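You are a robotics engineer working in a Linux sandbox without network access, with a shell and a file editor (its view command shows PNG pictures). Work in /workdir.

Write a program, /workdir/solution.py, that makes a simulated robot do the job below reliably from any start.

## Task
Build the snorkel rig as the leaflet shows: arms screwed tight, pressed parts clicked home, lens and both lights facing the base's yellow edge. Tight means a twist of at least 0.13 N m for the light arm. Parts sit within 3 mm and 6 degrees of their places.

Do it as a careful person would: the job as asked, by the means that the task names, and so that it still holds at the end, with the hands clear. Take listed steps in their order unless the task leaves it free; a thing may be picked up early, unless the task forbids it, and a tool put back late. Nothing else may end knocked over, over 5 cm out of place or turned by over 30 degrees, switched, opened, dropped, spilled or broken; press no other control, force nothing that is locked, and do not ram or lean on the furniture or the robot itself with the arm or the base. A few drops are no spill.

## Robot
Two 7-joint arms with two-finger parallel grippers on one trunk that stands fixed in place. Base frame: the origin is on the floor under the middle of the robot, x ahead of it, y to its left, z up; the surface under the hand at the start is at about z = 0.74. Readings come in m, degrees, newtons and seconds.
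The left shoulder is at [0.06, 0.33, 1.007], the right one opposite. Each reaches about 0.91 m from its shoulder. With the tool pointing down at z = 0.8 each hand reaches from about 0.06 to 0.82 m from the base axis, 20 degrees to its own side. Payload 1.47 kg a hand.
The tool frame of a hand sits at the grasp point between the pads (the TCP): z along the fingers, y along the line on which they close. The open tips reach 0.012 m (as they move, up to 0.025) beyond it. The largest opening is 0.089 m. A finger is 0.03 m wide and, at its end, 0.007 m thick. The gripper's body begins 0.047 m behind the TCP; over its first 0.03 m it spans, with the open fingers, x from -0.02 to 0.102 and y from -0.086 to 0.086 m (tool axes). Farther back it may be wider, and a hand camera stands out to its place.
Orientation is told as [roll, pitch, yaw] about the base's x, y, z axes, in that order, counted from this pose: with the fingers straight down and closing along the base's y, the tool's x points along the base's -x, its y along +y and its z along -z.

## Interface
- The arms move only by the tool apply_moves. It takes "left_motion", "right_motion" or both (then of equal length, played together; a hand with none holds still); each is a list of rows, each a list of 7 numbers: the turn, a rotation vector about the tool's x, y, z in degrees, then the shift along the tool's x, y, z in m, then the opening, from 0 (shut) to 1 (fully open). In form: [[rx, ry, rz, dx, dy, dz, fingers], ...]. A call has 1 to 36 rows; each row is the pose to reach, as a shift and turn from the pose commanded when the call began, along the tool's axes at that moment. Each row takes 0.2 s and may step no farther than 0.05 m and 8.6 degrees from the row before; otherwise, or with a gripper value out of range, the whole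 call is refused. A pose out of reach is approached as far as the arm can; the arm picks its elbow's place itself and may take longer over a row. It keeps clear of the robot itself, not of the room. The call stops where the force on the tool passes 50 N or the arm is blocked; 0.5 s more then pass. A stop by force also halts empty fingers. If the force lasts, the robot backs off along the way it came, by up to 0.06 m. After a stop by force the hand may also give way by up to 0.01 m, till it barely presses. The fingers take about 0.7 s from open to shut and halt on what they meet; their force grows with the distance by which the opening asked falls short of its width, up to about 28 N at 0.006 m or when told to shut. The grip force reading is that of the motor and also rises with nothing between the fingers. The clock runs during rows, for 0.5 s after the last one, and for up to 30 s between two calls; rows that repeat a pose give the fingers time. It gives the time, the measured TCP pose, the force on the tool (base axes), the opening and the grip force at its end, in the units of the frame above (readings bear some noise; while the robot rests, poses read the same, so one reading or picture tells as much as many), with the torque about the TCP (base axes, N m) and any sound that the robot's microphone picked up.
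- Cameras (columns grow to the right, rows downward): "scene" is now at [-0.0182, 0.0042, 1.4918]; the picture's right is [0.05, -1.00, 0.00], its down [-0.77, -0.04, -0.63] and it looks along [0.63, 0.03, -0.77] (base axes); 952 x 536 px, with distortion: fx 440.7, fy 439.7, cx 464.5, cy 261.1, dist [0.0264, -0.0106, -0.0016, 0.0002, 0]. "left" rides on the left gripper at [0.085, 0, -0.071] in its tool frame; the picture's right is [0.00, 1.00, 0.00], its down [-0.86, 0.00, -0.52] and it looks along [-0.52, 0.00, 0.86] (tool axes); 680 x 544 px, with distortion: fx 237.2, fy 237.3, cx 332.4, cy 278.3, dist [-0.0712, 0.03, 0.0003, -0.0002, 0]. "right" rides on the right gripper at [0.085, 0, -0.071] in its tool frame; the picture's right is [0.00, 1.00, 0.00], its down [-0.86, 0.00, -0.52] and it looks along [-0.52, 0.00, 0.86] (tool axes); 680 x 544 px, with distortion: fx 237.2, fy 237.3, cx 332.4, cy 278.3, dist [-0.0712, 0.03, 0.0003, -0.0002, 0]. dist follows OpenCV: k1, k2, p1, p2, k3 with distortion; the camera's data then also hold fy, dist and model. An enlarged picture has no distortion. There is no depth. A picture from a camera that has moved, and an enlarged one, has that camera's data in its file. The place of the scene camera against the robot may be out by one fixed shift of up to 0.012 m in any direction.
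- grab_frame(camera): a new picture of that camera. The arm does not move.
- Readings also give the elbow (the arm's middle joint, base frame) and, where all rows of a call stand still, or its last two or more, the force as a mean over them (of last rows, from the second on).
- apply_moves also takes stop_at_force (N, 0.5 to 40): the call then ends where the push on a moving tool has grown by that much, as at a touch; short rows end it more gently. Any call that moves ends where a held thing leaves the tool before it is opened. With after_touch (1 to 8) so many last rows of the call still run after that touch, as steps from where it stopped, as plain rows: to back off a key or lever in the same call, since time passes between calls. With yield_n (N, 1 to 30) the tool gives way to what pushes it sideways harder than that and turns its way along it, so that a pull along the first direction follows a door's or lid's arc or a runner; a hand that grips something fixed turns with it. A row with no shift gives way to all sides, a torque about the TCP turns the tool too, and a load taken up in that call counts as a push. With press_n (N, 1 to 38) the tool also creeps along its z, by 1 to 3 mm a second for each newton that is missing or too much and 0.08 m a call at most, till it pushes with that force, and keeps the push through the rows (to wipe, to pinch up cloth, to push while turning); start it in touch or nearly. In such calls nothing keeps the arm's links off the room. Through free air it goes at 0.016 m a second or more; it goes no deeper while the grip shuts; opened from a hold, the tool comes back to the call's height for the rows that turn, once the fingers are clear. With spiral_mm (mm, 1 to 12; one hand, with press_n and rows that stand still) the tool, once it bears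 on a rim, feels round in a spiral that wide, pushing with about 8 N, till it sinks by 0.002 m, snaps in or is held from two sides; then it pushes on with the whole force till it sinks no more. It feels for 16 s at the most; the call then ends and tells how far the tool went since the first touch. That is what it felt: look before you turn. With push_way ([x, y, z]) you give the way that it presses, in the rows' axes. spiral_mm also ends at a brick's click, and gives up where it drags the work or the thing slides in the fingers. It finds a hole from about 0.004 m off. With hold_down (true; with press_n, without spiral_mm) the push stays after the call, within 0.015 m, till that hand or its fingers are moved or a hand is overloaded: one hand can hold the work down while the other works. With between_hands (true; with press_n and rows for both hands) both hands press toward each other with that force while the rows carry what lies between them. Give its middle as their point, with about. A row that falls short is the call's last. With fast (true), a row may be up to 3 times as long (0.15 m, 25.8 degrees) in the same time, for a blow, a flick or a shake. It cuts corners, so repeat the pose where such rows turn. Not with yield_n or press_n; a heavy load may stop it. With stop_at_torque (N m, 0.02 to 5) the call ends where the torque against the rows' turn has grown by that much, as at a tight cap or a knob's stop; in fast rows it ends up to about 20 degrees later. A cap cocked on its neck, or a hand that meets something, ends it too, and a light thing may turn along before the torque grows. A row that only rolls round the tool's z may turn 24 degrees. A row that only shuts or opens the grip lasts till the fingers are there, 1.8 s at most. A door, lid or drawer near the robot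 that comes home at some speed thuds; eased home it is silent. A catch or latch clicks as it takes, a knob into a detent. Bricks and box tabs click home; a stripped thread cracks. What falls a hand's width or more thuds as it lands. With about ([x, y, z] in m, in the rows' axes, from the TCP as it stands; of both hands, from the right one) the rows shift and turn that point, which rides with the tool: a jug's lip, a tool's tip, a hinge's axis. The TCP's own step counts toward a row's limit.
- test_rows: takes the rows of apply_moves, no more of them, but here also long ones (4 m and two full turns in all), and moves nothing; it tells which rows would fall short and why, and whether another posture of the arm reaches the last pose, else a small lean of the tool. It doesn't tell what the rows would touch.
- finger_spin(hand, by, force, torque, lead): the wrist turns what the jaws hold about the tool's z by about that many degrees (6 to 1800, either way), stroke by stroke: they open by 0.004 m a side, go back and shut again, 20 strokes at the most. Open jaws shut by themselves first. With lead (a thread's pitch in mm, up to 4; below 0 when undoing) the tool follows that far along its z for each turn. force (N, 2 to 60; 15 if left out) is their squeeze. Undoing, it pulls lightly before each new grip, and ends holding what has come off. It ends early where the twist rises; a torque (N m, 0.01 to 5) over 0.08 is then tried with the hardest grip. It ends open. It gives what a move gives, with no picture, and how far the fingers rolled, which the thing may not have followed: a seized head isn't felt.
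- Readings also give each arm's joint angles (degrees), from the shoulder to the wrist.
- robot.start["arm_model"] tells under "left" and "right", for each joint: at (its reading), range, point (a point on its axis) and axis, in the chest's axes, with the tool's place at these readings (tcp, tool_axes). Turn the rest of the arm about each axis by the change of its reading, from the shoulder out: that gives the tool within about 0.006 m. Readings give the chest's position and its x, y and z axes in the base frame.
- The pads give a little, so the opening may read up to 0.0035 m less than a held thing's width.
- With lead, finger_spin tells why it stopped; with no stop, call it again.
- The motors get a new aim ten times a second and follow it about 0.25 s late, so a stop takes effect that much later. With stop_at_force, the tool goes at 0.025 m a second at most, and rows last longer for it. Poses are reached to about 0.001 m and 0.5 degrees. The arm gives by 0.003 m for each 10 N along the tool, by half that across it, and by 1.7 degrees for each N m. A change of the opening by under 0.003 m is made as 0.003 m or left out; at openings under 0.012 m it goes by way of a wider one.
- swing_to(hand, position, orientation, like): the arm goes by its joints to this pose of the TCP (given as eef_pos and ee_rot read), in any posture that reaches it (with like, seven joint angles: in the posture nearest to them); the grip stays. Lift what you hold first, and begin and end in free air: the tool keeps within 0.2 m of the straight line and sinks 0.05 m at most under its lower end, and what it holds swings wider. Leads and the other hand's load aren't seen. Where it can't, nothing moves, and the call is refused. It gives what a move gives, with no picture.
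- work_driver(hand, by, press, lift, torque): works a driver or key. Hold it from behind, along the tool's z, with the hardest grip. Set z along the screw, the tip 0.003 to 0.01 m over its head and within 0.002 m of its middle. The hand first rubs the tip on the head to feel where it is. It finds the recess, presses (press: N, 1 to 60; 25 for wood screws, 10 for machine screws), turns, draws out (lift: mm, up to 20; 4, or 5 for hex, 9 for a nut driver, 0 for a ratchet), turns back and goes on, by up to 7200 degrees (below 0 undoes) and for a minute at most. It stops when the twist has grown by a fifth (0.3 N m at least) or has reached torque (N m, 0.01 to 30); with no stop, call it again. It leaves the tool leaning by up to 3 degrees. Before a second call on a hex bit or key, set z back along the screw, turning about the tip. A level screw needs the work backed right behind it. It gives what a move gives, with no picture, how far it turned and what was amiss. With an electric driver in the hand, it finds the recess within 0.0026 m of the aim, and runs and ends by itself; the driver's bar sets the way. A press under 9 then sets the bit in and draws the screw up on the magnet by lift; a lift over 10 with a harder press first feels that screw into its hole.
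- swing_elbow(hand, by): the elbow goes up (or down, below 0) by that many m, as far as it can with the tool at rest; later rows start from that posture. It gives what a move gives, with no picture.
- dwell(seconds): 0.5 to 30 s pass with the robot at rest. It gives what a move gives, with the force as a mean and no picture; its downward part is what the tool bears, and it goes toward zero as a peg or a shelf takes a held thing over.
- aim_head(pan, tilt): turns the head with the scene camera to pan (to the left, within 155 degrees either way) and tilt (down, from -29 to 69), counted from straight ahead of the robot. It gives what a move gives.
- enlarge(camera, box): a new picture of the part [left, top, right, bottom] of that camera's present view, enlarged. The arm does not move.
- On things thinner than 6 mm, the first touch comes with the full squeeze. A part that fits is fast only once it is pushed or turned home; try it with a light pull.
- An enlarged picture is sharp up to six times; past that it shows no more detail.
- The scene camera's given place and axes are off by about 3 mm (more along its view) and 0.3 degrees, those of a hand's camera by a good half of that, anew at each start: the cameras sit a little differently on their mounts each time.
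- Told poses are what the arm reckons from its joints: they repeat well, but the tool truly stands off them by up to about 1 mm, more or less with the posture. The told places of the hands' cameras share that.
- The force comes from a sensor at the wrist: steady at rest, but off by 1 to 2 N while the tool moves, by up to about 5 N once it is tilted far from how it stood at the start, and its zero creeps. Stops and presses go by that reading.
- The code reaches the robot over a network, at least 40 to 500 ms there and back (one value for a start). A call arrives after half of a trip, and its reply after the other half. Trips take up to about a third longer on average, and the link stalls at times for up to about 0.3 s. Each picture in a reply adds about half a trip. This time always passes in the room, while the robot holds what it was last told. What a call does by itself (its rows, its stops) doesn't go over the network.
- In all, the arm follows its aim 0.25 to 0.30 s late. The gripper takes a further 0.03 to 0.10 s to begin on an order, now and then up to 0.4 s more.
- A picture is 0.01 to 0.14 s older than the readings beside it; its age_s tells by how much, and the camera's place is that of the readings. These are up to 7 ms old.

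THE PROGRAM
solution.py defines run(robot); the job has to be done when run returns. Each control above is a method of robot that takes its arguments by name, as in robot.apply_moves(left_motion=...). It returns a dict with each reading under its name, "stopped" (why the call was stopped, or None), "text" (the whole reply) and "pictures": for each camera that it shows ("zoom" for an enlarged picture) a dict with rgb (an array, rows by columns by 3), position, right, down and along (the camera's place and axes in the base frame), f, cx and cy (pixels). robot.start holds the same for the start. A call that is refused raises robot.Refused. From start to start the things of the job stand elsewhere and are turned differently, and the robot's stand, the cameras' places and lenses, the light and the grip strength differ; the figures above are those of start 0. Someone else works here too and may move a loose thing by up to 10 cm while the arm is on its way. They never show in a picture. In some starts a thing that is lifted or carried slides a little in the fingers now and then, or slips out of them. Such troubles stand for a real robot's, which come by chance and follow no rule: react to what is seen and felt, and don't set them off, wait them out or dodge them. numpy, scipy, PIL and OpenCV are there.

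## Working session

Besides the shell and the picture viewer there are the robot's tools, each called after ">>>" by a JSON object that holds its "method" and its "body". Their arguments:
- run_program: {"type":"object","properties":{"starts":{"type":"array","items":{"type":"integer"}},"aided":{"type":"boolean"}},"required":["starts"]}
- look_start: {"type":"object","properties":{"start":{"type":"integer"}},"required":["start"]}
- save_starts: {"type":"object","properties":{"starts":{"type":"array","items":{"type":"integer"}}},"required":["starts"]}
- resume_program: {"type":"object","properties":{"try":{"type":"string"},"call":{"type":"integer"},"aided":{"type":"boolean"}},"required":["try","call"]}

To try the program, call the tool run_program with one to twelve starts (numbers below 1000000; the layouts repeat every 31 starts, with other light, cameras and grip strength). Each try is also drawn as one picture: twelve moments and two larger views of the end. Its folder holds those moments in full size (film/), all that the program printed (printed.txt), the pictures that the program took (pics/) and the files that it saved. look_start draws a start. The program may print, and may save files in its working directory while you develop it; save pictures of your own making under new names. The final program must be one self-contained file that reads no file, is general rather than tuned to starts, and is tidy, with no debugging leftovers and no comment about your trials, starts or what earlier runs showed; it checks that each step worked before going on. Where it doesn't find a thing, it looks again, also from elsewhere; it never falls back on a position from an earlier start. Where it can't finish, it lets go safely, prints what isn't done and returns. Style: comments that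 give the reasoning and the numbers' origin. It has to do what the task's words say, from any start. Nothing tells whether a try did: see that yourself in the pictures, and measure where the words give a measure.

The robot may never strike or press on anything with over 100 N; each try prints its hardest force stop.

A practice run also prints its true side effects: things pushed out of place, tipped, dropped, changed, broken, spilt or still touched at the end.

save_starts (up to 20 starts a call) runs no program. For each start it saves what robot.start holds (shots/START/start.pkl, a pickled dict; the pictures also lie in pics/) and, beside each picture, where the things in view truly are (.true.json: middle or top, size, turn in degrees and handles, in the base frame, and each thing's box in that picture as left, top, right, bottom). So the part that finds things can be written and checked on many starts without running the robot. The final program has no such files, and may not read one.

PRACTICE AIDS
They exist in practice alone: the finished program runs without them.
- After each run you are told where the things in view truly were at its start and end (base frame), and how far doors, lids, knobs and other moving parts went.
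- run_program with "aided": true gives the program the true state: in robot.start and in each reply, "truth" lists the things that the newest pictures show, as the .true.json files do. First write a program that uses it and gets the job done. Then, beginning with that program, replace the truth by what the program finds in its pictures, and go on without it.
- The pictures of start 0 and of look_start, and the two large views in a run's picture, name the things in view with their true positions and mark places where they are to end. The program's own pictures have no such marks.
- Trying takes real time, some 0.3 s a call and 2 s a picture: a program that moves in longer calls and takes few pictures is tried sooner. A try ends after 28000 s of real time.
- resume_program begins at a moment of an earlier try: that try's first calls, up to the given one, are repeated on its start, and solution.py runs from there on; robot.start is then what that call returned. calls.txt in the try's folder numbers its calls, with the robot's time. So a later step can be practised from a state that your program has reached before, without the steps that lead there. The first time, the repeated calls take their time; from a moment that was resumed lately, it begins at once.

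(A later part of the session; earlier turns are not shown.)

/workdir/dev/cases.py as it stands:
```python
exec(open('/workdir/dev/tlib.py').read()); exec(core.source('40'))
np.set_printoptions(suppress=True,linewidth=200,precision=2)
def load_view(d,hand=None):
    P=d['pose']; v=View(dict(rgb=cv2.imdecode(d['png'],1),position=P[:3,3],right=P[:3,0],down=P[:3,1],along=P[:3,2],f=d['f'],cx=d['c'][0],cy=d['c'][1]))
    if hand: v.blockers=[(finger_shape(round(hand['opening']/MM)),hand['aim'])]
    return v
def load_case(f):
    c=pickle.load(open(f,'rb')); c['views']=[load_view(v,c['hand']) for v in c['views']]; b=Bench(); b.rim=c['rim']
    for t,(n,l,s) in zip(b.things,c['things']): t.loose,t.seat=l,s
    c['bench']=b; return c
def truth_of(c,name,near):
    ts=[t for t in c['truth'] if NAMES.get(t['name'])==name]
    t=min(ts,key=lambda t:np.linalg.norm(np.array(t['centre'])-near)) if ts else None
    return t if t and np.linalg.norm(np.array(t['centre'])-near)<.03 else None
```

```bash
cd /workdir && cat /tmp/d204.py; echo ------; cat dev/mkr; echo -----; cat dev/x_resume.py; echo ----; ls runs/041_start199 runs/041_start199/pics | head -30; sed -n 150,180p runs/041_start199/calls.txt | cut -c1-200
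```

```text
exec(open('/workdir/dev/cases.py').read().replace("source('40')","source('99')"))
import json
R='runs/041_start204'
calls=[l.split() for l in open(R+'/calls.txt')]; en=[int(c[0]) for c in calls if c[3]=='enlarge']
zs=sorted(glob.glob(R+'/pics/*_zoom.png'),key=lambda f:int(f.split('/')[-1].split('_')[0])); M=dict(zip(en,zs))
def pic(f):
    p=json.load(open(f[:-3]+'json')); p['rgb']=cv2.imread(f)[...,::-1].copy(); return p
heads=[c for c in en if pic(M[c])['position'][2]>1.4] if 0 else [c for c in en if json.load(open(M[c][:-3]+'json'))['position'][2]>1.4]
class Rob:
    q=[]
    def enlarge(s,camera,box): return {'pictures':{'zoom':pic(M[s.q.pop(0)])}}
sc=sorted(glob.glob(R+'/pics/*_scene.png'))[-1]
rob=Rob(); head=Camera(rob,'scene',pic(sc))
b=Bench(); rob.q=[c for c in heads[:4]]
zone=level_grid((0.2,1.11),(-0.75,0.76),0.1).reshape(-1,3)
def F(cs):
    rob.q=list(cs); v=head.panorama(zone) if len(cs)>1 else head.look(zone)
    return Finder(v,head.table_rgb,np.array([.6,0,TABLE_Z]))
b.find_table(F(heads[:4]))
seats=leaflet_seats()
for s in seats[:10]:
    t=next(t for t in b.all(s.kind.name) if t.seat is None); t.seat=s.place; s.thing=t
END=upright(.375,.078,TABLE_Z,-113)
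def sh(T): return '[%.1f %.1f %.1f] y%.1f l%.1f'%(*T[:3,3]*1e3,yaw_of(T),lean_of(T))
v=F([317]).view; shifts=level_grid(*[(-24*MM,25*MM)]*2,6*MM,0).reshape(-1,3)
T,met=best_fit([v],[(b.base.kind.shape,END),*b.riders(b.base,END)],shifts,stiffness(.5,8),5*MM,[]); print('head',met,sh(T))
head.whole.place(END@inverse(T)@v.pose)
if __name__=='__main__':
    print(heads)
    for c in [c for c in heads if 200<c<300]:
        v=F([c]).view; P=upright(.36,.086,TABLE_Z,-105)
        T,met=best_fit([v],[(b.base.kind.shape,P),*b.riders(b.base,P)],shifts[::2]/2,RIG_ON_TABLE,4*MM,[]); print(c,sh(T),round(met,2))
    B=T; b.base.lay(B)
    f1=F([317]); print('review',[t.kind.name for t in b.review(f1)])
    f4=F([318,319,320,321]); b.seek(f4,[b.base],FROM_AFAR); print('seek',sh(b.base.pose),f4.rating(b.base.kind,END,b.riders(b.base,END)))
    for P in (B,b.base.pose):
      for d in (0,-8,-5,-2,2,5,8):
        for x in ((0,) if d==0 else (-.1,0,.1)):
            T=P@pose((x,0,0),turn(UP,d))@pose((-x,0,0)); T,met=fit([f4.view],[(b.base.kind.shape,T),*b.riders(b.base,T)],RIG_ON_TABLE,4*MM,[]); print(d,x,sh(T),round(met,2))
      if distance(B,b.base.pose)<1e-6: break
    b.check_heading(f4.view); print('heading',sh(b.base.pose))
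------
#!/bin/bash
# mkr CASE DONE STOP [extras after the tracer]
cd /workdir; python3 - "$@" <<'PY'
import sys,pickle
c=pickle.load(open(sys.argv[1],'rb')); L=lambda x:None if x is None else x.tolist()
open('/tmp/x_par.py','w').write(f"DONE,STOP={sys.argv[2]},{sys.argv[3]}; MOST_CALLS,MOST_SECONDS=250,420\nRIM={c['rim'].tolist()}\nTHINGS={[(L(l),L(s)) for n,l,s in c['things']]}\n")
PY
shift 3; python3 dev/mkexp.py 99 /tmp/x_par.py dev/trace.py dev/x_resume.py "$@" && python3 dev/names.py
-----
# dev only: takes up a resumed try from the bench of a saved case, with the first DONE seats filled; ends after seat STOP
_seats0=leaflet_seats; _SE=[]; ATTEMPTS=4
def leaflet_seats():
    _SE[:]=_seats0(); return _SE[DONE:STOP]
def _set_up(s):
    b=s.bench
    for h in s.hands:
        h.fingers=.5; h.set_opening(WIDEST); h.camera.calibrate(); h.move(shifted(h.aim,UP*max(0.0,1.05-h.aim[2,3]))); h.swing_home()
    s.robot.aim_head(pan=0,tilt=52)
    s.head=Camera(s.robot,"scene",s.robot.grab_frame(camera="scene")["pictures"]["scene"])
    b.rim=np.array(RIM,np.float32)
    for t,(l,st) in zip(b.things,THINGS): t.loose,t.seat=[None if x is None else np.array(x) for x in (l,st)]
    for seat in _SE[:DONE]: seat.thing=min((t for t in b.all(seat.kind.name) if t.seat is not None),key=lambda t:distance(t.seat,seat.place))
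    base=b.base; view=s.head.look(carry(base.pose,base.kind.rough.hull),0.03)
    shifts=level_grid(*[(-24*MM,25*MM)]*2,6*MM,0).reshape(-1,3)
    T,met=best_fit([view],[base.body,*b.riders(base,base.pose)],shifts,stiffness(0.2,8),5*MM,[]); say('head',met)
    s.head.whole.place(base.pose@inverse(T)@view.pose)
Builder.set_up=_set_up; Builder.stage=Builder.draw_near=lambda *a:None
class _Resumed:
    def __init__(s,r):
        s._r=r; s.n=0; s.t0=_tm.time(); s.start=dict(r.start); s.start['pictures']={c:r.grab_frame(camera=c)['pictures'][c] for c in('left','right','scene')}
    def __getattr__(s,k):
        s.n+=1
        if s.n>MOST_CALLS or _tm.time()-s.t0>MOST_SECONDS: say('CAP'); raise SystemExit
        return getattr(s._r,k)
_run1=run
def run(robot):
    try: _run1(_Resumed(robot))
    except SystemExit: print('capped')
----
runs/041_start199:
calls.txt
film
film.png
pics
printed.txt
solution.py

runs/041_start199/pics:
000_left.json
000_left.png
000_right.json
000_right.png
000_scene.json
000_scene.png
001_zoom.json
001_zoom.png
002_zoom.json
002_zoom.png
006_zoom.json
006_zoom.png
007_zoom.json
007_zoom.png
012_scene.json
012_scene.png
013_zoom.json
013_zoom.png
014_zoom.json
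014_zoom.png
015_zoom.json
150 273.4 s apply_moves
151 273.5 s enlarge
152 274.6 s apply_moves
153 277.2 s apply_moves
154 277.3 s enlarge
155 278.4 s apply_moves
156 279.6 s apply_moves
157 281.8 s apply_moves
158 282.2 s test_rows
159 285.4 s apply_moves
160 286.4 s apply_moves
161 289.2 s apply_moves
162 289.2 s enlarge
163 290.1 s enlarge
164 290.1 s enlarge
165 290.2 s enlarge
166 290.3 s enlarge
167 293.8 s apply_moves
168 293.9 s test_rows
169 296.8 s apply_moves
170 296.9 s enlarge
171 298.4 s test_rows
172 302.4 s apply_moves
173 302.4 s enlarge
174 306.7 s apply_moves
175 309.9 s swing_to
176 309.9 s enlarge
177 311.2 s test_rows
178 314.0 s apply_moves
179 315.0 s apply_moves
180 315.0 s enlarge
```

```bash
cd /workdir && sed -n 1,261p src/10_shapes.py
```

```text
# ----------------------------------------------------------------------------------------------
# Rigid poses and shapes
# ----------------------------------------------------------------------------------------------

MM = 1e-3
UP = np.array([0.0, 0.0, 1.0])


def unit(v):
    v = np.asarray(v, float)
    return v / np.maximum(np.linalg.norm(v, axis=-1, keepdims=True), 1e-12)


def turn(axis, degrees):
    return Rotation.from_rotvec(unit(axis) * degrees, degrees=True).as_matrix()


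def pose(position=(0, 0, 0), rotation=None):
    T = np.eye(4)
    T[:3, 3] = position
    if rotation is not None:
        T[:3, :3] = rotation
    return T


def upright(x, y, z, yaw=0.0):
    return pose((x, y, z), turn(UP, yaw))


def inverse(T):
    return pose(-T[:3, :3].T @ T[:3, 3], T[:3, :3].T)


def carry(T, points):
    return np.asarray(points, float) @ T[:3, :3].T + T[:3, 3]


def shifted(T, by):
    return pose(T[:3, 3] + by, T[:3, :3])


def nudged(T, delta, about):
    """T turned by delta[:3] (a rotation vector) about a point and shifted by delta[3:]."""
    R = Rotation.from_rotvec(delta[:3]).as_matrix()
    return pose(about + R @ (T[:3, 3] - about) + delta[3:], R @ T[:3, :3])


def spun(T, point, degrees):
    """T turned about the vertical through one of its own points."""
    return nudged(T, np.r_[np.radians(degrees) * UP, 0, 0, 0], carry(T, point))


def offset_from(T, prior, about):
    """The delta with which nudged takes prior to T."""
    step = T @ inverse(prior)
    return np.r_[Rotation.from_matrix(step[:3, :3]).as_rotvec(), carry(step, about) - about]


def yaw_of(T):
    return np.degrees(np.arctan2(T[1, 0], T[0, 0]))


def lean_of(T):
    return np.degrees(np.arccos(np.clip(T[2, 2], -1, 1)))


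def angle_between(A, B):
    return np.degrees(np.arccos(np.clip((np.trace(A[:3, :3].T @ B[:3, :3]) - 1) / 2, -1, 1)))


def distance(A, B):
    return np.linalg.norm(A[:3, 3] - B[:3, 3])


def wrapped(degrees, period=360.0):
    return (degrees + period / 2) % period - period / 2


def first(items):
    return items[0]


def second(items):
    return items[1]


def spaced(low, high, step):
    """The middles of equal pieces of low..high that are about one step long."""
    n = max(1, int(round((high - low) / step)))
    return low + (np.arange(n) + 0.5) * (high - low) / n


class Shape:
    """A rigid thing made of boxes and turned pieces (sizes given in mm, kept in m).

    It holds what the rest needs of it: solids (what hides things and what a hand may hit), edge
    samples (to fit its pose in a picture) and coloured skin samples (to find and recognise it).
    """

    def __init__(self, build, step):
        self.step = step
        self.solids, self.rims, self.barrels, self.patches = [], [], [], []
        build(self)

        def stacked(rows, width, lengths):
            table = np.vstack(rows).astype(float) if rows else np.zeros((0, width))
            table[:, lengths] *= MM
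            return table
        self.solids = stacked(self.solids, 7, [0, 1, 2, 3, 4, 5])
        self.rims = stacked(self.rims, 15, [0, 1, 2, 12])
        self.barrels = stacked(self.barrels, 9, [0, 1, 2, 6])
        self.patches = stacked(self.patches, 8, [0, 1, 2])
        self.colours = set(self.patches[:, 6])
        self.hull = np.vstack([self.rims[:, :3] + self.rims[:, 12:13] * self.rims[:, i:i + 3] for i in (6, 9)])
        low, high = self.hull.min(0), self.hull.max(0)
        self.middle, self.top = (low + high) / 2, high[2]
        self.radius = np.linalg.norm(self.hull - self.middle, axis=1).max()

    def _rim(self, points, along, side1, side2, bevel, weight):
        n = len(points)
        self.rims.append(np.c_[points, np.broadcast_to(along, (n, 3)), np.broadcast_to(side1, (n, 3)),
                               np.broadcast_to(side2, (n, 3)), np.tile([bevel, weight, len(self.solids)], (n, 1))])

    def _patch(self, points, normals, colour):
        if colour:
            n = len(points)
            self.patches.append(np.c_[points, np.broadcast_to(normals, (n, 3)),
                                      np.tile([COLOUR_INDEX[colour], len(self.solids)], (n, 1))])

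    def box(self, x, y, z, colour=None, bevel=0.0, weight=1.0):
        low, high = np.sort(np.array([x, y, z], float), axis=1).T
        middle, half, axes = (low + high) / 2, (high - low) / 2, np.eye(3)
        for i in range(3):
            j, k = (i + 1) % 3, (i + 2) % 3
            run = spaced(-half[i] + bevel, half[i] - bevel, self.step)[:, None] * axes[i]
            for sj, sk in itertools.product((-1, 1), repeat=2):
                corner = middle + sj * (half[j] - bevel) * axes[j] + sk * (half[k] - bevel) * axes[k]
                self._rim(corner + run, axes[i], sj * axes[j], sk * axes[k], bevel, weight)
            a, b = np.meshgrid(spaced(-half[j], half[j], 2 * self.step), spaced(-half[k], half[k], 2 * self.step))
            for s in (-1, 1):
                self._patch(middle + s * half[i] * axes[i] + a.reshape(-1, 1) * axes[j] + b.reshape(-1, 1) * axes[k],
                            s * axes[i], colour)
        self.solids.append([*middle, *half, -1])
        return self

    def turned(self, profile, colour=None, at=(0, 0, 0), axis=2, weight=1.0):
        """profile: (radius, height) corners from the bottom's middle, up the outside, to the top's middle."""
        profile, at, axes = np.array(profile, float), np.array(at, float), np.eye(3)
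        w, u, v = axes[axis], axes[(axis + 1) % 3], axes[(axis + 2) % 3]
        edge = np.diff(profile, axis=0)
        normal = unit(np.c_[edge[:, 1], -edge[:, 0]])

        def spokes(radius, step):
            angle = spaced(0, 2 * np.pi, min(step / max(radius, 1e-6), np.pi / 6))[:, None]
            return np.cos(angle) * u + np.sin(angle) * v

        for i in range(1, len(profile) - 1):
            out = spokes(profile[i, 0], self.step)
            self._rim(at + profile[i, 0] * out + profile[i, 1] * w, np.cross(w, out),
                      normal[i - 1, 0] * out + normal[i - 1, 1] * w, normal[i, 0] * out + normal[i, 1] * w, 0.0, weight)
        for i, (start, way) in enumerate(zip(profile, edge)):
            if normal[i, 0] > 0.999:
                run = spaced(start[1], start[1] + way[1], self.step)[:, None]
                marks = np.tile([*w, start[0], weight, len(self.solids)], (len(run), 1))
                self.barrels.append(np.c_[at + run * w, marks])
            if normal[i, 0] > -0.5:
                for t in spaced(0, 1, 2 * self.step / np.linalg.norm(way)):
                    radius, height = start + t * way
                    out = spokes(radius, 2 * self.step)
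                    self._patch(at + radius * out + height * w, normal[i, 0] * out + normal[i, 1] * w, colour)
        low, high, radius = profile[:, 1].min(), profile[:, 1].max(), profile[:, 0].max()
        self.solids.append([*(at + w * (low + high) / 2), *(radius * (u + v) + w * (high - low) / 2), axis])
        return self

    def rod(self, radius, z, colour=None, at=(0, 0, 0), axis=2, chamfer=0.0, weight=1.0):
        top = [(radius, z[1] - chamfer), (radius - chamfer, z[1])] if chamfer else [(radius, z[1])]
        return self.turned([(0, z[0]), (radius, z[0]), *top, (0, z[1])], colour, at, axis, weight)

    def hides(self, points, eye, owners=None):
        """Which of the points lie behind one of the solids (their own left out) as seen from eye."""
        ray = eye - points
        hidden = np.zeros(len(points), bool)
        ray = np.where(np.abs(ray) < 1e-9, 1e-9, ray)
        for n, solid in enumerate(self.solids):
            start, half, axis = points - solid[:3], solid[3:6] - 0.15 * MM, int(solid[6])
            a, b = (-half - start) / ray, (half - start) / ray
            enter, leave = np.minimum(a, b).max(1), np.maximum(a, b).min(1)
            if axis >= 0:
                flat = [i for i in range(3) if i != axis]
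                s, r = start[:, flat], ray[:, flat]
                rr, sr = (r * r).sum(1), (s * r).sum(1)
                square = sr * sr - rr * ((s * s).sum(1) - half[flat[0]] ** 2)
                root = np.sqrt(np.maximum(square, 0))
                enter, leave = np.maximum(enter, (-sr - root) / rr), np.minimum(leave, (-sr + root) / rr)
            hit = (leave > np.maximum(enter, 0)) & (enter < 1)
            hidden |= hit if owners is None else hit & (owners != n)
        return hidden

    def gap(self, points):
        """Distance from each point to the nearest solid; below 0 inside."""
        best = np.full(len(points), np.inf)
        for solid in self.solids:
            d, axis = np.abs(points - solid[:3]), int(solid[6])
            if axis >= 0:
                i, j = (axis + 1) % 3, (axis + 2) % 3
                d = np.c_[np.hypot(d[:, i], d[:, j]) - solid[3 + i], d[:, axis] - solid[3 + axis]]
            else:
                d = d - solid[3:6]
            best = np.minimum(best, np.linalg.norm(np.maximum(d, 0), axis=1) + np.minimum(d.max(1), 0))
        return best

    def edges(self, eye):
        """Edge samples that face the eye: points, tangents, weights, outward ways (0 at creases), owners."""
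        core, along, side1, side2 = (self.rims[:, i:i + 3] for i in (0, 3, 6, 9))
        bevel, weight, owner = self.rims[:, 12:].T
        sight = unit(eye - core)
        front1, front2 = (side1 * sight).sum(1) > 0.03, (side2 * sight).sum(1) > 0.03
        between = unit(side1 + side2)
        across = unit(np.cross(along, sight))
        across *= np.sign((across * between).sum(1))[:, None]
        crease = front1 & front2
        points = core + bevel[:, None] * np.where(crease[:, None], between, across)
        # A crease is only a change of shade spread over the bevel, so it counts less than an outline.
        parts = [(points, along, weight * np.where(crease, 0.35, 1.0), across * ~crease[:, None], owner)]
        parts[0] = tuple(a[(front1 | front2) & (weight > 0)] for a in parts[0])
        barrels = self.barrels[self.barrels[:, 7] > 0]
        core, along, radius = barrels[:, :3], barrels[:, 3:6], barrels[:, 6:7]
        sight = eye - core
        sight -= along * (sight * along).sum(1, keepdims=True)
        sine = np.minimum(radius / np.maximum(np.linalg.norm(sight, axis=1, keepdims=True), 1e-9), 1)
        for s in (-1, 1):
            out = unit(sight) * sine + s * np.cross(along, unit(sight)) * np.sqrt(1 - sine ** 2)
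            columns = core + radius * out, along, barrels[:, 7], out, barrels[:, 8]
            parts.append(tuple(a[sine[:, 0] < 0.9] for a in columns))
        return [np.concatenate(column) for column in zip(*parts)]

    def seen_edges(self, eye):
        *columns, owner = self.edges(eye)
        free = ~self.hides(columns[0], eye, owner)
        return [column[free] for column in columns]

    def seen_skin(self, eye):
        """Skin samples in sight: points, colour numbers and how squarely each faces the eye."""
        facing = (self.patches[:, 3:6] * unit(eye - self.patches[:, :3])).sum(1)
        skin, facing = self.patches[facing > 0.15], facing[facing > 0.15]
        free = ~self.hides(skin[:, :3], eye, skin[:, 7])
        return skin[free, :3], skin[free, 6].astype(int), facing[free]


def hidden_by(things, points, eye):
    """Which points (base frame) lie behind any of these (shape, pose) pairs."""
    hidden = np.zeros(len(points), bool)
    ray = eye - points
    for shape, T in things:
        offset = carry(T, shape.middle) - points
        t = np.clip((offset * ray).sum(1) / (ray * ray).sum(1), 0, 1)
        near = (np.linalg.norm(offset - t[:, None] * ray, axis=1) < shape.radius) & ~hidden
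        if near.any():
            back = inverse(T)
            hidden[near] = shape.hides(carry(back, points[near]), carry(back, eye))
    return hidden
```

```bash
cd /workdir && cat src/28_bench.py
```

```text
# ----------------------------------------------------------------------------------------------
# What is known of the table and the things on it
# ----------------------------------------------------------------------------------------------

FOUND, SURE = 0.5, 0.65  # scores: a wrong thing or pose stays under the first, a right one mostly passes the second
FURNITURE = ("leaflet", "board", "stand", "rest")
ON_TABLE, ASKEW = stiffness((0.3, 0.3, 5), (6, 6, 0.3)), stiffness(8, (6, 6, 0.3))
CLOSE_FLAT, CLOSE_ASKEW = stiffness((0.3, 0.3, 5), (6, 6, 0.5)), stiffness(8, 7)
RIG_ON_TABLE = stiffness((0.1, 0.1, 1.5), (3, 3, 0.5))

# Rounds of a search: the score that counts, how many of the usual, fallen and tumbled ways of lying
# are tried, at how many patches of the thing's colour, and how far round each (in the thing's radii).
FROM_AFAR = ((0.7, 1, 5, 0.6), (0.6, 1, 5, 0.6), (0.6, 2, 5, 0.6), (FOUND, 2, 5, 0.6), (FOUND, 1, 5, 1.0))
FROM_NEAR = ((0.75, 2, 3, 0.9), (FOUND, 3, 2, 0.9))


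def lowered(kind, T, eye, floor=TABLE_Z):
    """T slid along the line of sight, which a picture tells least about, till the thing touches a level floor."""
    way = eye - carry(T, kind.shape.middle)
    return shifted(T, way / way[2] * (floor - carry(T, kind.shape.hull)[:, 2].min()))


class Thing:
    """A thing of the kit: loose at a pose, mounted at a seat (a pose on the base), or neither:
    then it is in a hand or not found."""

    def __init__(self, kind, base=None):
        self.kind, self.base = kind, base
        self.loose = self.seat = None
        self.views = []  # finders of the hands' cameras, since it came to lie where it is
        self.last = None  # its likeliest pose while it is lost

    @property
    def pose(self):
        if self.seat is None:
            return self.loose
        return None if self.base.pose is None else self.base.pose @ self.seat

    @property
    def body(self):
        return self.kind.shape, self.pose

    @property
    def middle(self):
        return carry(self.pose, self.kind.shape.middle)

    def lay(self, T, views=()):
        self.loose, self.views = T, list(views)
        if T is not None:
            self.last = None

    def lose(self, last):
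        self.loose, self.views, self.last = None, [], last


class Bench:
    def __init__(self):
        self.base = Thing(KINDS["base"])
        self.things = [self.base] + [Thing(kind, self.base) for kind in KINDS.values() if kind.name != "base"
                                     for _ in range(kind.count)]
        self.rim = None
        self.covered = np.zeros((0, 3))  # points of the table that the head doesn't see bare
        self.lane = np.zeros((0, 3))  # points over which an arm has to reach, and nothing is put down
        self.strays = []  # point clouds of what the head sees there and can't name
        self.mistaken = []  # (kind, place) of finds that a close look didn't bear out

    def all(self, *names):
        return [thing for thing in self.things if thing.kind.name in names]

    def placed(self, *without):
        return [thing for thing in self.things if thing.pose is not None and thing not in without]

    def loose(self, *kinds):
        return [thing for thing in self.things if thing.loose is not None and thing.kind in kinds]

    def missing(self):
        return [thing for thing in self.things
                if thing.loose is None and thing.seat is None and thing.kind.name not in FURNITURE]

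    def bodies(self, *without):
        return [thing.body for thing in self.placed(*without)]

    def riders(self, thing, T):
        """The mounted parts that come along if this thing is at T: none but for the base."""
        return [(other.kind.shape, T @ other.seat) for other in self.things
                if other.seat is not None and thing is self.base]

    def inland(self, points):
        """How far inside the table's rim each point lies."""
        return np.array([cv2.pointPolygonTest(self.rim, (float(p[0]), float(p[1])), True) for p in points])

    def sunk(self, kind, T):
        """How deep a part at this pose would reach into the table, or into the board well inside its edges."""
        points, (board,) = carry(T, kind.shape.hull), self.all("board")
        floor = np.full(len(points), TABLE_Z)
        if board.pose is not None and kind.grasps:
            halfway = np.c_[points[:, :2], floor + 6 * MM]
            floor += 12 * MM * (board.kind.shape.gap(carry(inverse(board.pose), halfway)) < -4 * MM)
        return (floor - points[:, 2]).max()

    def rested(self, thing, T, eye=None):
        """T set exactly as the thing has to rest there, or None if it may be leaning on something.

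        Clear of all else it lies on the table in one of its few ways. Among other things only standing
        upright is sure: on the table or a holder, or at any height in a seat of the rig.
        """
        kind, floor = thing.kind, TABLE_Z
        points, middle = carry(T, kind.rough.hull), carry(T, kind.shape.middle)
        if all(shape.gap(carry(inverse(P), points)).min() > 8 * MM for shape, P in self.bodies(thing)):
            down = T[:3, :3] @ kind.downs[(kind.downs @ T[2, :3]).argmin()]
            flat = pose(middle, resting(down) @ T[:3, :3]) @ pose(-kind.shape.middle)
            near = down[2] < np.cos(np.radians(160))
            return lowered(kind, flat, middle + UP if eye is None else eye) if near else None
        for name, height in (("stand", 6), ("board", 12), ("base", 10)):
            holder, = self.all(name)
            if holder is not thing and holder.pose is not None:
                if holder.kind.shape.gap(carry(inverse(holder.pose), [[*T[:2, 3], TABLE_Z + 5 * MM]])) < 0:
                    floor = max(TABLE_Z + height * MM, T[2, 3] if name == "base" else 0)
        return upright(*T[:2, 3], floor, yaw_of(T)) if lean_of(T) < 3 and abs(T[2, 3] - floor) < 3 * MM else None

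    def cloud(self, *without):
        """Points on all that a hand could hit, the wall behind the table included."""
        ends = self.rim[np.argsort(self.rim[:, 0])[2:]]
        wall = [(*xy, z) for xy in np.linspace(*ends, 40) for z in np.arange(TABLE_Z, 1.3, 0.04)]
        lost = [carry(thing.last, thing.kind.cloud) for thing in self.missing() if thing.last is not None]
        known = [carry(thing.pose, thing.kind.cloud) for thing in self.placed(*without)]
        return np.vstack([wall, *known, *lost, *self.strays])

    def free_spots(self, *without, count=6):
        """Places with room to put a part down, seen to be bare, near the robot where both hands get at them."""
        spots = level_grid((0.3, 0.62), (-0.5, 0.5), 0.02).reshape(-1, 3)
        taken = np.vstack([self.cloud(*without), self.lane])
        room = np.minimum(cKDTree(taken[:, :2]).query(spots[:, :2])[0], self.inland(spots))
        unsure = cKDTree(self.covered).query(spots)[0] < 0.05
        merit = np.minimum(room, 0.11) - 0.15 * np.hypot(spots[:, 0] - 0.4, 0.5 * spots[:, 1]) - 0.1 * unsure
        merit[room < 0.05] = -np.inf
        picks = []
        while len(picks) < count and np.isfinite(merit.max()):
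            picks.append(spots[merit.argmax()])
            merit[np.linalg.norm(spots - picks[-1], axis=1) < 0.1] = -np.inf
        return picks

    def find_table(self, finder):
        """Takes the table's rim, and the leaflet from the wide patch of table that it hides."""
        grid = level_grid((0.1, 1.25), (-0.85, 0.85), 5 * MM)

        def largest(mask, rows, columns):
            mask = cv2.morphologyEx(mask.astype(np.uint8), cv2.MORPH_OPEN, np.ones((rows, columns), np.uint8))
            _, labels, stats, _ = cv2.connectedComponentsWithStats(mask, connectivity=4)
            return labels == 1 + stats[1:, 4].argmax() if len(stats) > 1 else mask > 0
        top = largest(finder.bare(grid), 5, 5)
        self.rim = cv2.boxPoints(cv2.minAreaRect(grid[top][:, :2].astype(np.float32)))
        within = (self.inland(grid.reshape(-1, 3)) > 0.02).reshape(top.shape)
        patch = grid[largest(within & ~top, 9, 61)]
        if len(patch):
            leaflet, = self.all("leaflet")
            kind, foot = leaflet.kind, patch[patch[:, 0] < patch[:, 0].min() + 0.05]
            T = pose((foot[:, 0].min(), foot[:, 1].mean(), TABLE_Z), turn(UP, -90) @ kind.usual[0])
            fits = [fit([finder.view], [(kind.shape, shifted(T, by))], stiffness((1, 1, 5), (20, 20, 1)), 0.012)[0]
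                    for by in level_grid((-0.18, 0.1), (-0.06, 0.061), 0.015, 0).reshape(-1, 3)]
            leaflet.lay(max(fits, key=lambda P: finder.rating(kind, P, [])))

    def review(self, finder):
        """Notes where the table is bare; gives the loose things that the view no longer shows at their places."""
        grid = level_grid((0.24, 0.7), (-0.58, 0.58), 5 * MM)
        self.covered = grid[cv2.dilate(finder.bare(grid).astype(np.uint8), np.ones((2, 2))) == 0]

        def gone(thing):
            others = self.bodies(thing)
            T, _ = fit([finder.view], [thing.body], stiffness(1, 3), 3 * MM, others)
            score, in_sight = finder.score(thing.kind, T, others)
            return in_sight > 0.3 and (score < 0.45 or distance(T, thing.pose) > 0.008)
        return [thing for thing in self.placed(*self.all("leaflet")) if thing.seat is None and gone(thing)]

    def check_heading(self, view):
        """Work on the rig can turn it about a post, and from an arm's top a hand doesn't see that.

        The head's word on it is good to half a degree. A right fit meets over half of the edges, a wrong one
        fewer. Edges pull only from 2 mm away, so if no small turn fits, the likeliest are also begun shifted.
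        """
        base = self.base
        others = [thing.body for thing in self.placed(base) if thing.seat is None]

        def fitted(T):
            return fit([view], [(base.kind.shape, T), *self.riders(base, T)], RIG_ON_TABLE, 4 * MM, others)

        def turns(angles, pivots):
            return [fitted(spun(base.pose, x * X, way * angle)) for angle in angles for way in (1, -1) for x in pivots]

        best = fitted(base.pose)
        fits = [best, *(turns((2, 5, 8), (-0.1, 0, 0.1)) if best[1] < 0.55 else ())]
        if max(map(second, fits)) < 0.48:
            fits += turns(np.arange(3.5, 30, 1.5), (-0.1, 0.1))
            for count in (4, 1):
                fits += [fitted(shifted(T, turn(UP, heading) @ X * 3.5 * MM))
                         for T, _ in sorted(fits, key=second)[-count:] for heading in range(0, 360, 60)]
        best = max((each for each in fits if each[1] > best[1] + 0.08), key=second, default=best)
        if best[1] > 0.45 and angle_between(best[0], base.pose) > 1:
            base.lay(best[0])

    def settled(self, kind, T, eye):
        """T slid along the line of sight till the thing rests on the table, the base or a wooden holder."""
        if kind.name in FURNITURE or kind.name == "base" or kind.raised and lean_of(T) < 20:
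            return T
        holders = [thing.body for thing in self.all("board", "stand", "rest", "base") if thing.pose is not None]
        for height in range(17):
            T = lowered(kind, T, eye, TABLE_Z + height * MM)
            if all(shape.gap(carry(inverse(P) @ T, kind.rough.hull)).min() > -1.5 * MM for shape, P in holders):
                break
        return T

    def clashes(self, kind, T):
        """Whether a part at this pose would sit deep inside another. Holders don't count: heights are found later."""
        points, middle = carry(T, kind.rough.patches[:, :3]), carry(T, kind.shape.middle)
        return kind.colour != "wood" and any(
            thing.kind is kind and np.linalg.norm(thing.middle - middle) < 0.02
            or (thing.kind.shape.gap(carry(inverse(thing.pose), points)) < 0).mean() > 0.04
            for thing in self.placed() if thing.kind.colour != "wood")

    def seek(self, finder, things, rounds):
        """Seeks these things anew. The surest finds are taken first, as they explain rival patches away.

        What isn't found stays where it was believed to be: an obstacle, and a place to look at closely.
        From afar it takes a good score to overrule what a hand's camera has seen.
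        """
        believed, tried, eye = {thing: (thing.loose, thing.views) for thing in things}, {}, finder.view.eye
        for thing in things:
            thing.lay(None)
        for (least, ways, seeds, width), thing in itertools.product(rounds, things):
            if thing.loose is not None:
                continue
            kind, known = thing.kind, self.bodies()
            best = (max(least, 0.75) if believed[thing][1] and rounds is FROM_AFAR else least, None)
            rivals, last = finder.rivals(kind, known), believed[thing][0] if thing.last is None else thing.last
            wrong = [place for other, place in self.mistaken if other is kind and rounds is FROM_AFAR]
            for way, place in itertools.product(range(ways), finder.seeds(kind, rivals, self.rim)[:seeds]):
                key = (kind.name, way, width, *np.round(place[:2] / 0.01))
                if key not in tried:
                    rotations = (kind.usual, kind.fallen, kind.tumbled)[way]
                    poses = kind.all_yaws(rotations, place, TABLE_Z + kind.raised * (way == 0), 15 * (way == 2))
                    spread = ASKEW if way or kind.askew else ON_TABLE
                    guesses = [self.settled(kind, T, eye)
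                               for T in finder.search(kind, poses, max(0.02, width * kind.shape.radius), rivals)]
                    tried[key] = [fit([finder.view], [(kind.shape, T)], spread, 5 * MM, known)[0] for T in guesses]
                for T in tried[key]:
                    # A thing seldom tips over unless it was dropped, and seldom gets much over 10 cm away.
                    doubt = way * (0.12 if thing.last is None and rounds is FROM_AFAR else 0.03)
                    doubt += 0 if last is None else 0.3 * max(0.0, distance(T, last) - 0.12)
                    rating = finder.rating(kind, T, known + self.riders(thing, T), rivals) - doubt
                    fresh = all(np.linalg.norm(carry(T, kind.shape.middle) - place) > 0.015 for place in wrong)
                    if rating > best[0] and fresh and not self.clashes(kind, T):
                        best = (rating, T)
                if best[0] > 0.8:
                    break
            thing.lay(best[1])
        for thing, (T, views) in believed.items():
            if thing.loose is not None:
                thing.lay(self.settled(thing.kind, thing.loose, eye))
            elif T is not None and not (thing.kind.count > 1 and self.clashes(thing.kind, T)):
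                thing.lay(T, views)

    def pin_down(self, finder, thing, radius):
        """Takes a loose thing's exact pose from a close view, about radius from where it was; gives its score."""
        kind, before, others = thing.kind, thing.pose, self.bodies(thing)
        sure = 0.85 if kind.askew else SURE  # a light's barrel fits however it is rolled

        def fitted(T, views, spread=CLOSE_ASKEW):
            T, _ = fit([each.view for each in views], [(kind.shape, T)], spread, 5 * MM, others)
            ratings = [each.rating(kind, T, others) for each in views]
            # One view can suit a pose that is in the table, above all if that hides a part which is hard to see.
            return min(ratings[0], np.mean(ratings)) - 15 * max(0.0, self.sunk(kind, T) - 2 * MM), T, views

        def flat(starts, views):
            poses = [P for P in (self.rested(thing, T, finder.view.eye) for T in starts) if P is not None]
            return max((fitted(P, views, CLOSE_FLAT) for P in poses), key=first, default=(-1, before, []))

        def climbed(starts, views):
            """A free fit can bend to the picture's errors, so it has to be clearly better than a flat one.
            Edges pull only from a few mm away, so it is also begun tipped to each side."""
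            level = flat(starts, views)
            if level[0] > sure:
                return level
            best = max((fitted(T, views) for T in starts), key=first)
            tip = np.clip(6 * MM / kind.shape.radius, 0.06, 0.2)
            for _ in range(3):
                about = carry(best[1], kind.shape.middle)
                tipped = max((fitted(nudged(best[1], np.r_[way * tip, 0, 0, 0], about), views)
                              for way in (X, -X, Y, -Y)), key=first)
                if tipped[0] < best[0] + 0.01:
                    break
                best = tipped
            level = max(level, flat([best[1]], views), key=first)
            return level if level[0] > best[0] - 0.08 else best

        @functools.cache
        def nearby():
            middle, floor = carry(before, kind.shape.middle), max(carry(before, kind.shape.hull)[:, 2].min(), TABLE_Z)
            poses = kind.all_yaws([before[:3, :3], *(kind.usual if kind.askew else [])], middle, floor)
            rolled = [nudged(before, np.r_[before[:3, :3] @ axis * angle, 0, 0, 0], middle)
                      for axis in kind.askew for angle in np.radians(range(-90, 91, 15))]
            return [before, *(lowered(kind, T, finder.view.eye, floor) for T in rolled),
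                    *finder.search(kind, poses, radius, finder.rivals(kind, others))]

        @functools.cache
        def otherwise():
            self.seek(finder, [thing], FROM_NEAR)
            return [before if thing.pose is None else thing.pose]

        def sought(views):
            best = climbed([before], views) if len(views) > 1 else (-1, before, [])
            for starts in (nearby, otherwise):
                if best[0] < sure:
                    found = climbed(starts(), views)
                    # While the thing passes at its place, a better likeness elsewhere is something else.
                    if found[0] > best[0] + 0.08 and (best[0] < FOUND or distance(found[1], before) < 0.08):
                        best = found
            return best

        # Earlier views tell what one alone can't, but count only as long as the thing hasn't moved.
        score, T, views = sought([finder, *thing.views[:2]])
        if score < FOUND and len(views) > 1:
            score, T, views = sought([finder])
        for turned in [T @ likeness for likeness in kind.likenesses]:
            # Glare can hide the bar's peg, so the bar counts as upside down only where it could rest so.
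            if kind.name == "bar" and turned[2, 2] < 0 and self.rested(thing, turned) is None:
                continue
            if fitted(turned, views)[0] > score and (found := climbed([turned], views))[0] > score + 0.03:
                score, T, views = found
        thing.lay(kind.nearest_alike(T, before), views)
        return score
```

```bash
cd /workdir && cat src/30_hand.py; cat runs/041_start199/printed.txt | cut -c1-300; cat dev/cases.py
```

```text
# ----------------------------------------------------------------------------------------------
# The hands
# ----------------------------------------------------------------------------------------------

HANGING = np.diag([-1.0, 1.0, -1.0])  # the tool's axes at roll = pitch = yaw = 0
WIDEST = 0.089
MOST_ROWS = 36
HOME_JOINTS = np.array([-140.0, 55, 145, 127, -30, 100, 35])  # elbow up and out, each joint well inside its range
UPPER_ARM = Shape(lambda s: s.rod(95, (-90, 300)), 30.0)  # from the shoulder, as wide as the head sees it
GIVE = np.array([0.15, 0.15, 0.3]) * MM  # for each newton, along the tool's axes, as the robot's description has it
THREAD_LEAD = 1.25  # mm a turn, as on the posts' 8 mm threads
# N m, call by call: well over the 0.13 asked for, and under the 0.22 at which pads of the usual
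# strength slip. The thread's three turns take up the first call; the last two are for a weak grip.
TWISTS = (0.19, 0.19, 0.17, 0.15)


class Trouble(Exception):
    """A move didn't do what it should; the table is looked over and the step is taken up again."""


class Blocked(Trouble):
    """The arm didn't get to a pose; that pose is no good for another try."""


def tool_axes(yaw, lean=(0.0, 0.0)):
    """The tool turned by yaw about the vertical, then leaned by a level rotation vector (degrees)."""
    return Rotation.from_rotvec([*lean, 0], degrees=True).as_matrix() @ turn(UP, yaw) @ HANGING


def yaw_and_lean(T):
    axis = np.cross(-UP, T[:3, 2])
    lean = unit(axis) * np.degrees(np.arctan2(np.linalg.norm(axis), -T[2, 2]))
    return yaw_of(Rotation.from_rotvec(-lean, degrees=True).as_matrix() @ T[:3, :3] @ HANGING), lean[:2]


class Hand:
    """One arm with its gripper: keeps the readings and turns wanted poses into rows."""

    def __init__(self, robot, name):
        self.robot, self.name = robot, name
        self.side = 1 if name == "left" else -1
        self.shoulder = np.array([0.06, 0.33 * self.side, 1.007])
        self.clicked = False
        self.read(robot.start)
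        # The commanded pose. The arm follows it more closely than the readings' noise of 0.3 mm.
        self.aim = self.pose
        self.unloaded = self.force
        self.fingers = 1.0
        self.held = self.hold = None  # the thing in the jaws, and its pose in the tool's frame
        self.width = self.firmness = self.sunk = None  # of that grasp, and how far the thing has slid out of it
        # Out to its own side, where neither the hand nor the arm hides the table from the head.
        self.home = pose((0.32, 0.53 * self.side, 1.1), tool_axes(180 + 40 * self.side))
        self.camera = HandCamera(self)

    def read(self, reply):
        def value(key):
            return np.array(reply[f"{self.name}_{key}"], float)
        axes = Rotation.from_euler("xyz", value("ee_rot"), degrees=True).as_matrix() @ HANGING
        self.pose = pose(value("eef_pos"), axes)
        self.force, self.opening, self.joints = value("wrist_force"), float(value("opening")), value("joint angles")
        self.elbow = value("elbow")
        self.clicked |= bool(re.search("snap|click", str(reply.get("heard"))))
        return reply

    def upper_arm(self):
        return UPPER_ARM, pose(self.shoulder, resting(self.shoulder - self.elbow).T)

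    def wrist(self, tcp, along, forearm=None):
        """Where the forearm ends: 0.247 m up the tool and 0.076 m aside, by robot.start["arm_model"].

        Aside is toward the side that the forearm comes from, which for a stretched arm is the shoulder's.
        """
        axle = tcp - 0.247 * along
        inward = self.shoulder - axle if forearm is None else forearm
        return axle + 0.076 * unit(inward - along * (inward * along).sum(-1, keepdims=True))

    def wrists(self, T):
        """The places where the wrist may be for a tool pose, since the arm picks its elbow's place itself:
        raised, and swung to either side. The links of 0.298 and 0.351 m tell how steep the forearm is.

        On both arms the wrist's motor stands out 45 mm farther to the right, so each place is given twice.
        """
        straight = self.wrist(T[:3, 3], T[:3, 2])
        span, inward = np.linalg.norm(self.shoulder - straight), unit(self.shoulder - straight)
        steep = np.arccos(min(1.0, (span ** 2 + 0.351 ** 2 - 0.298 ** 2) / (2 * span * 0.351))) + np.radians(13)
        aside, swing = unit(np.cross(inward, UP)), np.radians([[-40], [0], [40]])
        raised = np.cos(swing) * np.cross(aside, inward) + np.sin(swing) * aside
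        forearms = np.vstack([inward, np.cos(steep) * inward + np.sin(steep) * raised])
        places = self.wrist(T[:3, 3], T[:3, 2], forearms)
        return np.vstack([places, places + 0.045 * unit(np.cross(forearms, T[:3, 2]))])

    def effort(self, T, slack=0.0, rolls=True):
        """How awkward tool poses are for this arm: about 0 at ease, 1 near a limit, infinite beyond.

        Upper arm and forearm make 0.648 m; the last joint ends with the camera toward the forearm.
        """
        tcp, along, camera = T[..., :3, 3], T[..., :3, 2], T[..., :3, 0]
        arm = self.wrist(tcp, along) - self.shoulder
        stretch, arm = np.linalg.norm(arm, axis=-1), unit(arm)
        bend = (arm * along).sum(-1)
        roll = np.degrees(np.arccos(np.clip((unit(arm - along * bend[..., None]) * camera).sum(-1), -1, 1))) * rolls
        beyond = (stretch > 0.644 + slack) | (stretch < 0.17 - slack) | (roll > 150)
        strain = np.maximum(0, (stretch - 0.54) / 0.09) ** 2 + (roll / 150) ** 4 + 0.1 * roll / 150
        return np.where(beyond, np.inf, strain)

    def bearing(self, position):
        return np.degrees(np.arctan2(position[1] - self.shoulder[1], position[0] - self.shoulder[0]))

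    def roll(self, T):
        """The wrist's turn for a pose, 0 with the camera straight away from the shoulder.

        The last joint ends at 175 degrees either way, so no move may take this through 180.
        """
        return wrapped(yaw_and_lean(T)[0] - self.bearing(T[:3, 3]) - 180)

    def present_roll(self):
        roll = self.roll(self.aim)
        return roll - 360 * np.round((roll - self.side * self.joints[6]) / 360)

    def steps(self, poses, metres=0.048, degrees=8.0):
        """Poses a row apart along straight lines from the present aim through these poses."""
        here, roll, out = self.aim, self.present_roll(), []
        for there in poses:
            lean, next_lean = yaw_and_lean(here)[1], yaw_and_lean(there)[1]
            next_roll = self.roll(there)
            if abs(wrapped(next_roll - roll)) < 25 and abs(roll + wrapped(next_roll - roll)) < 205:
                next_roll = roll + wrapped(next_roll - roll)
            yaw = roll + self.bearing(here[:3, 3]) + 180
            spin = next_roll + self.bearing(there[:3, 3]) + 180 - yaw
            swing = abs(spin) + np.linalg.norm(next_lean - lean)
            n = int(np.ceil(max(distance(here, there) / metres, swing / degrees, 1)))
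            for t in np.arange(1, n + 1) / n:
                axes = tool_axes(yaw + spin * t, lean + (next_lean - lean) * t)
                out.append(pose(here[:3, 3] + (there - here)[:3, 3] * t, axes))
            here, roll = there, next_roll
        return out

    def rows(self, poses):
        """Rows for these poses. A turn is counted on past 180 degrees, so that it doesn't go back the long way."""
        rows, last = [], np.zeros(3)
        for move in (inverse(self.aim) @ T for T in poses):
            vector = Rotation.from_matrix(move[:3, :3]).as_rotvec(degrees=True)
            last = min(vector, vector - 360 * unit(vector), key=lambda v: np.linalg.norm(v - last))
            rows.append([*map(float, last), *map(float, move[:3, 3]), self.fingers])
        return rows

    def reaches(self, poses):
        """Whether the arm, from its present posture, could follow these poses to within 8 mm and 3 degrees."""
        poses = poses[::-1][::-(-len(poses) // MOST_ROWS)][::-1]
        text = self.robot.test_rows(**{f"{self.name}_motion": self.rows(poses)})["text"]
        return all(float(metres) < 0.008 and float(degrees) < 3
                   for metres, degrees in re.findall(r"short by ([\d.]+) m and ([\d.]+) degrees", text))

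    def play(self, poses, **options):
        """Plays poses as rows; gives why the arm stopped, or None. Jaws that close right up have lost their part."""
        stopped = None
        for i in range(0, len(poses), MOST_ROWS):
            chunk = poses[i:i + MOST_ROWS]
            reply = self.read(self.robot.apply_moves(**{f"{self.name}_motion": self.rows(chunk)}, **options))
            stopped = reply["stopped"] or next((note for note in reply if "leant on" in note), None)
            self.aim = self.pose if stopped else chunk[-1]
            if self.held and self.opening < 0.5 * self.width:
                thing, self.held = self.held, None
                hanging = self.pose @ self.hold
                thing.lose(thing.kind.lying(hanging[:3, :3], *carry(hanging, thing.kind.shape.middle)[:2], TABLE_Z))
                self.set_opening(self.width)  # shut, the jaws might take hold of the post that the part was on
                raise Trouble(f"the {thing.kind.name} slipped out of the hand")
            if stopped:
                break
        return stopped

    def follow(self, poses):
        """Goes through free air by poses a row apart and comes to rest; tells whether it got there.

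        An arm that falls short doesn't stop the call, so only the readings tell. One that meets
        something goes two rows back along its way.
        """
        way = [self.aim, *poses]
        for i in range(0, len(poses), MOST_ROWS - 1):
            stretch = poses[i:i + MOST_ROWS - 1]
            for attempt in itertools.count():
                if self.play([*stretch, stretch[-1]]):
                    reached = np.argmin([distance(T, self.aim) + 0.005 * angle_between(T, self.aim) for T in way])
                    self.play(self.steps([way[max(0, reached - 2)]]))
                    return False
                if distance(self.pose, self.aim) < 2 * MM and angle_between(self.pose, self.aim) < 1.5:
                    break
                self.aim = self.pose
                stretch = self.steps(stretch[-1:])
                if attempt == 2 or len(stretch) > 4:
                    return False
        return True

    def move(self, *poses, metres=0.048):
        if not self.follow(self.steps(poses, metres)):
            raise Blocked(f"the {self.name} hand didn't get through")

    def feel(self, by, metres=0.002, force=4):
        """Shifts straight by a vector till the hand touches something; tells whether it did.

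        A stop comes 0.25 s late, so at 2 mm a row a touch of 4 N peaks at some 12 N.
        """
        start, n = self.aim, max(1, int(np.ceil(np.linalg.norm(by) / metres)))
        stopped = self.play([shifted(start, by * t) for t in np.arange(1, n + 1) / n], stop_at_force=force)
        if stopped and "row's line" in stopped:
            self.aim = shifted(start, unit(by) * (unit(by) @ (self.pose - start)[:3, 3]))
        return bool(stopped)

    def grope(self, by, metres):
        """As feel, but a touch counts only if it comes again, since the force reading jitters on the move."""
        goal = self.aim[:3, 3] + by
        for attempt in range(4):
            before = self.aim
            if not self.feel(goal - before[:3, 3], 0.002 if attempt % 2 else metres):
                return False
            if attempt and distance(before, self.aim) < 1.2 * MM:
                break
        return True

    def load(self):
        return self.force - self.unloaded

    def bear(self, push):
        """Comes to push straight down with this force; tells whether it did. A click or 3 mm of way end it early.

        A plain push would also shove sideways by half as much, since the arm gives unevenly. And the force
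        changes by only a fifth to a half of what that give promises, so it is felt for in steps.
        """
        start, heard, axes = self.pose, self.clicked, self.aim[:3, :3]
        for _ in range(14):
            wanted = self.load()[2] + np.clip(1.6 * (push - self.load()[2]), -25, 10)
            self.play([shifted(self.aim, axes @ (GIVE * ((self.load() - wanted * UP) @ axes)))] * 2)
            if self.clicked != heard or abs(self.pose - start)[2, 3] > 3 * MM:
                break
            if abs(push - self.load()[2]) < 1.5:
                return True
        return False

    def set_opening(self, width):
        fingers = float(np.clip(width / WIDEST, 0, 1))
        if fingers != self.fingers or abs(width - self.opening) > 3 * MM:
            self.fingers = fingers
            self.play([self.aim])

    def is_home(self):
        return distance(self.aim, self.home) < 0.02

    def swing_home(self):
        """Goes home by the joints, which also undoes a posture that has drifted toward their limits."""
        angles = Rotation.from_matrix(self.home[:3, :3] @ HANGING).as_euler("xyz", degrees=True)
        with contextlib.suppress(self.robot.Refused):
            self.read(self.robot.swing_to(hand=self.name, position=self.home[:3, 3].tolist(),
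                                          orientation=angles.tolist(), like=HOME_JOINTS.tolist()))
            self.aim = self.pose
        if not self.is_home():
            self.move(self.home)

    def spin(self, degrees, twist):
        """Turns the held part on its thread by up to so many degrees; gives whether it came tight, and the turn."""
        reply = self.read(self.robot.finger_spin(hand=self.name, by=degrees, lead=np.copysign(THREAD_LEAD, degrees),
                                                 torque=twist))
        self.aim = self.pose
        return "torque" in str(reply["stopped"]), reply.get("fingers rolled", 0)
Stopped: no hand gets at the next part. Not mounted: filter, grip, grip, bar, arm, arm, float, float, float, float, level, light, light
exec(open('/workdir/dev/tlib.py').read()); exec(core.source('40'))
np.set_printoptions(suppress=True,linewidth=200,precision=2)
def load_view(d,hand=None):
    P=d['pose']; v=View(dict(rgb=cv2.imdecode(d['png'],1),position=P[:3,3],right=P[:3,0],down=P[:3,1],along=P[:3,2],f=d['f'],cx=d['c'][0],cy=d['c'][1]))
    if hand: v.blockers=[(finger_shape(round(hand['opening']/MM)),hand['aim'])]
    return v
def load_case(f):
    c=pickle.load(open(f,'rb')); c['views']=[load_view(v,c['hand']) for v in c['views']]; b=Bench(); b.rim=c['rim']
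    for t,(n,l,s) in zip(b.things,c['things']): t.loose,t.seat=l,s
    c['bench']=b; return c
def truth_of(c,name,near):
    ts=[t for t in c['truth'] if NAMES.get(t['name'])==name]
    t=min(ts,key=lambda t:np.linalg.norm(np.array(t['centre'])-near)) if ts else None
    return t if t and np.linalg.norm(np.array(t['centre'])-near)<.03 else None
```

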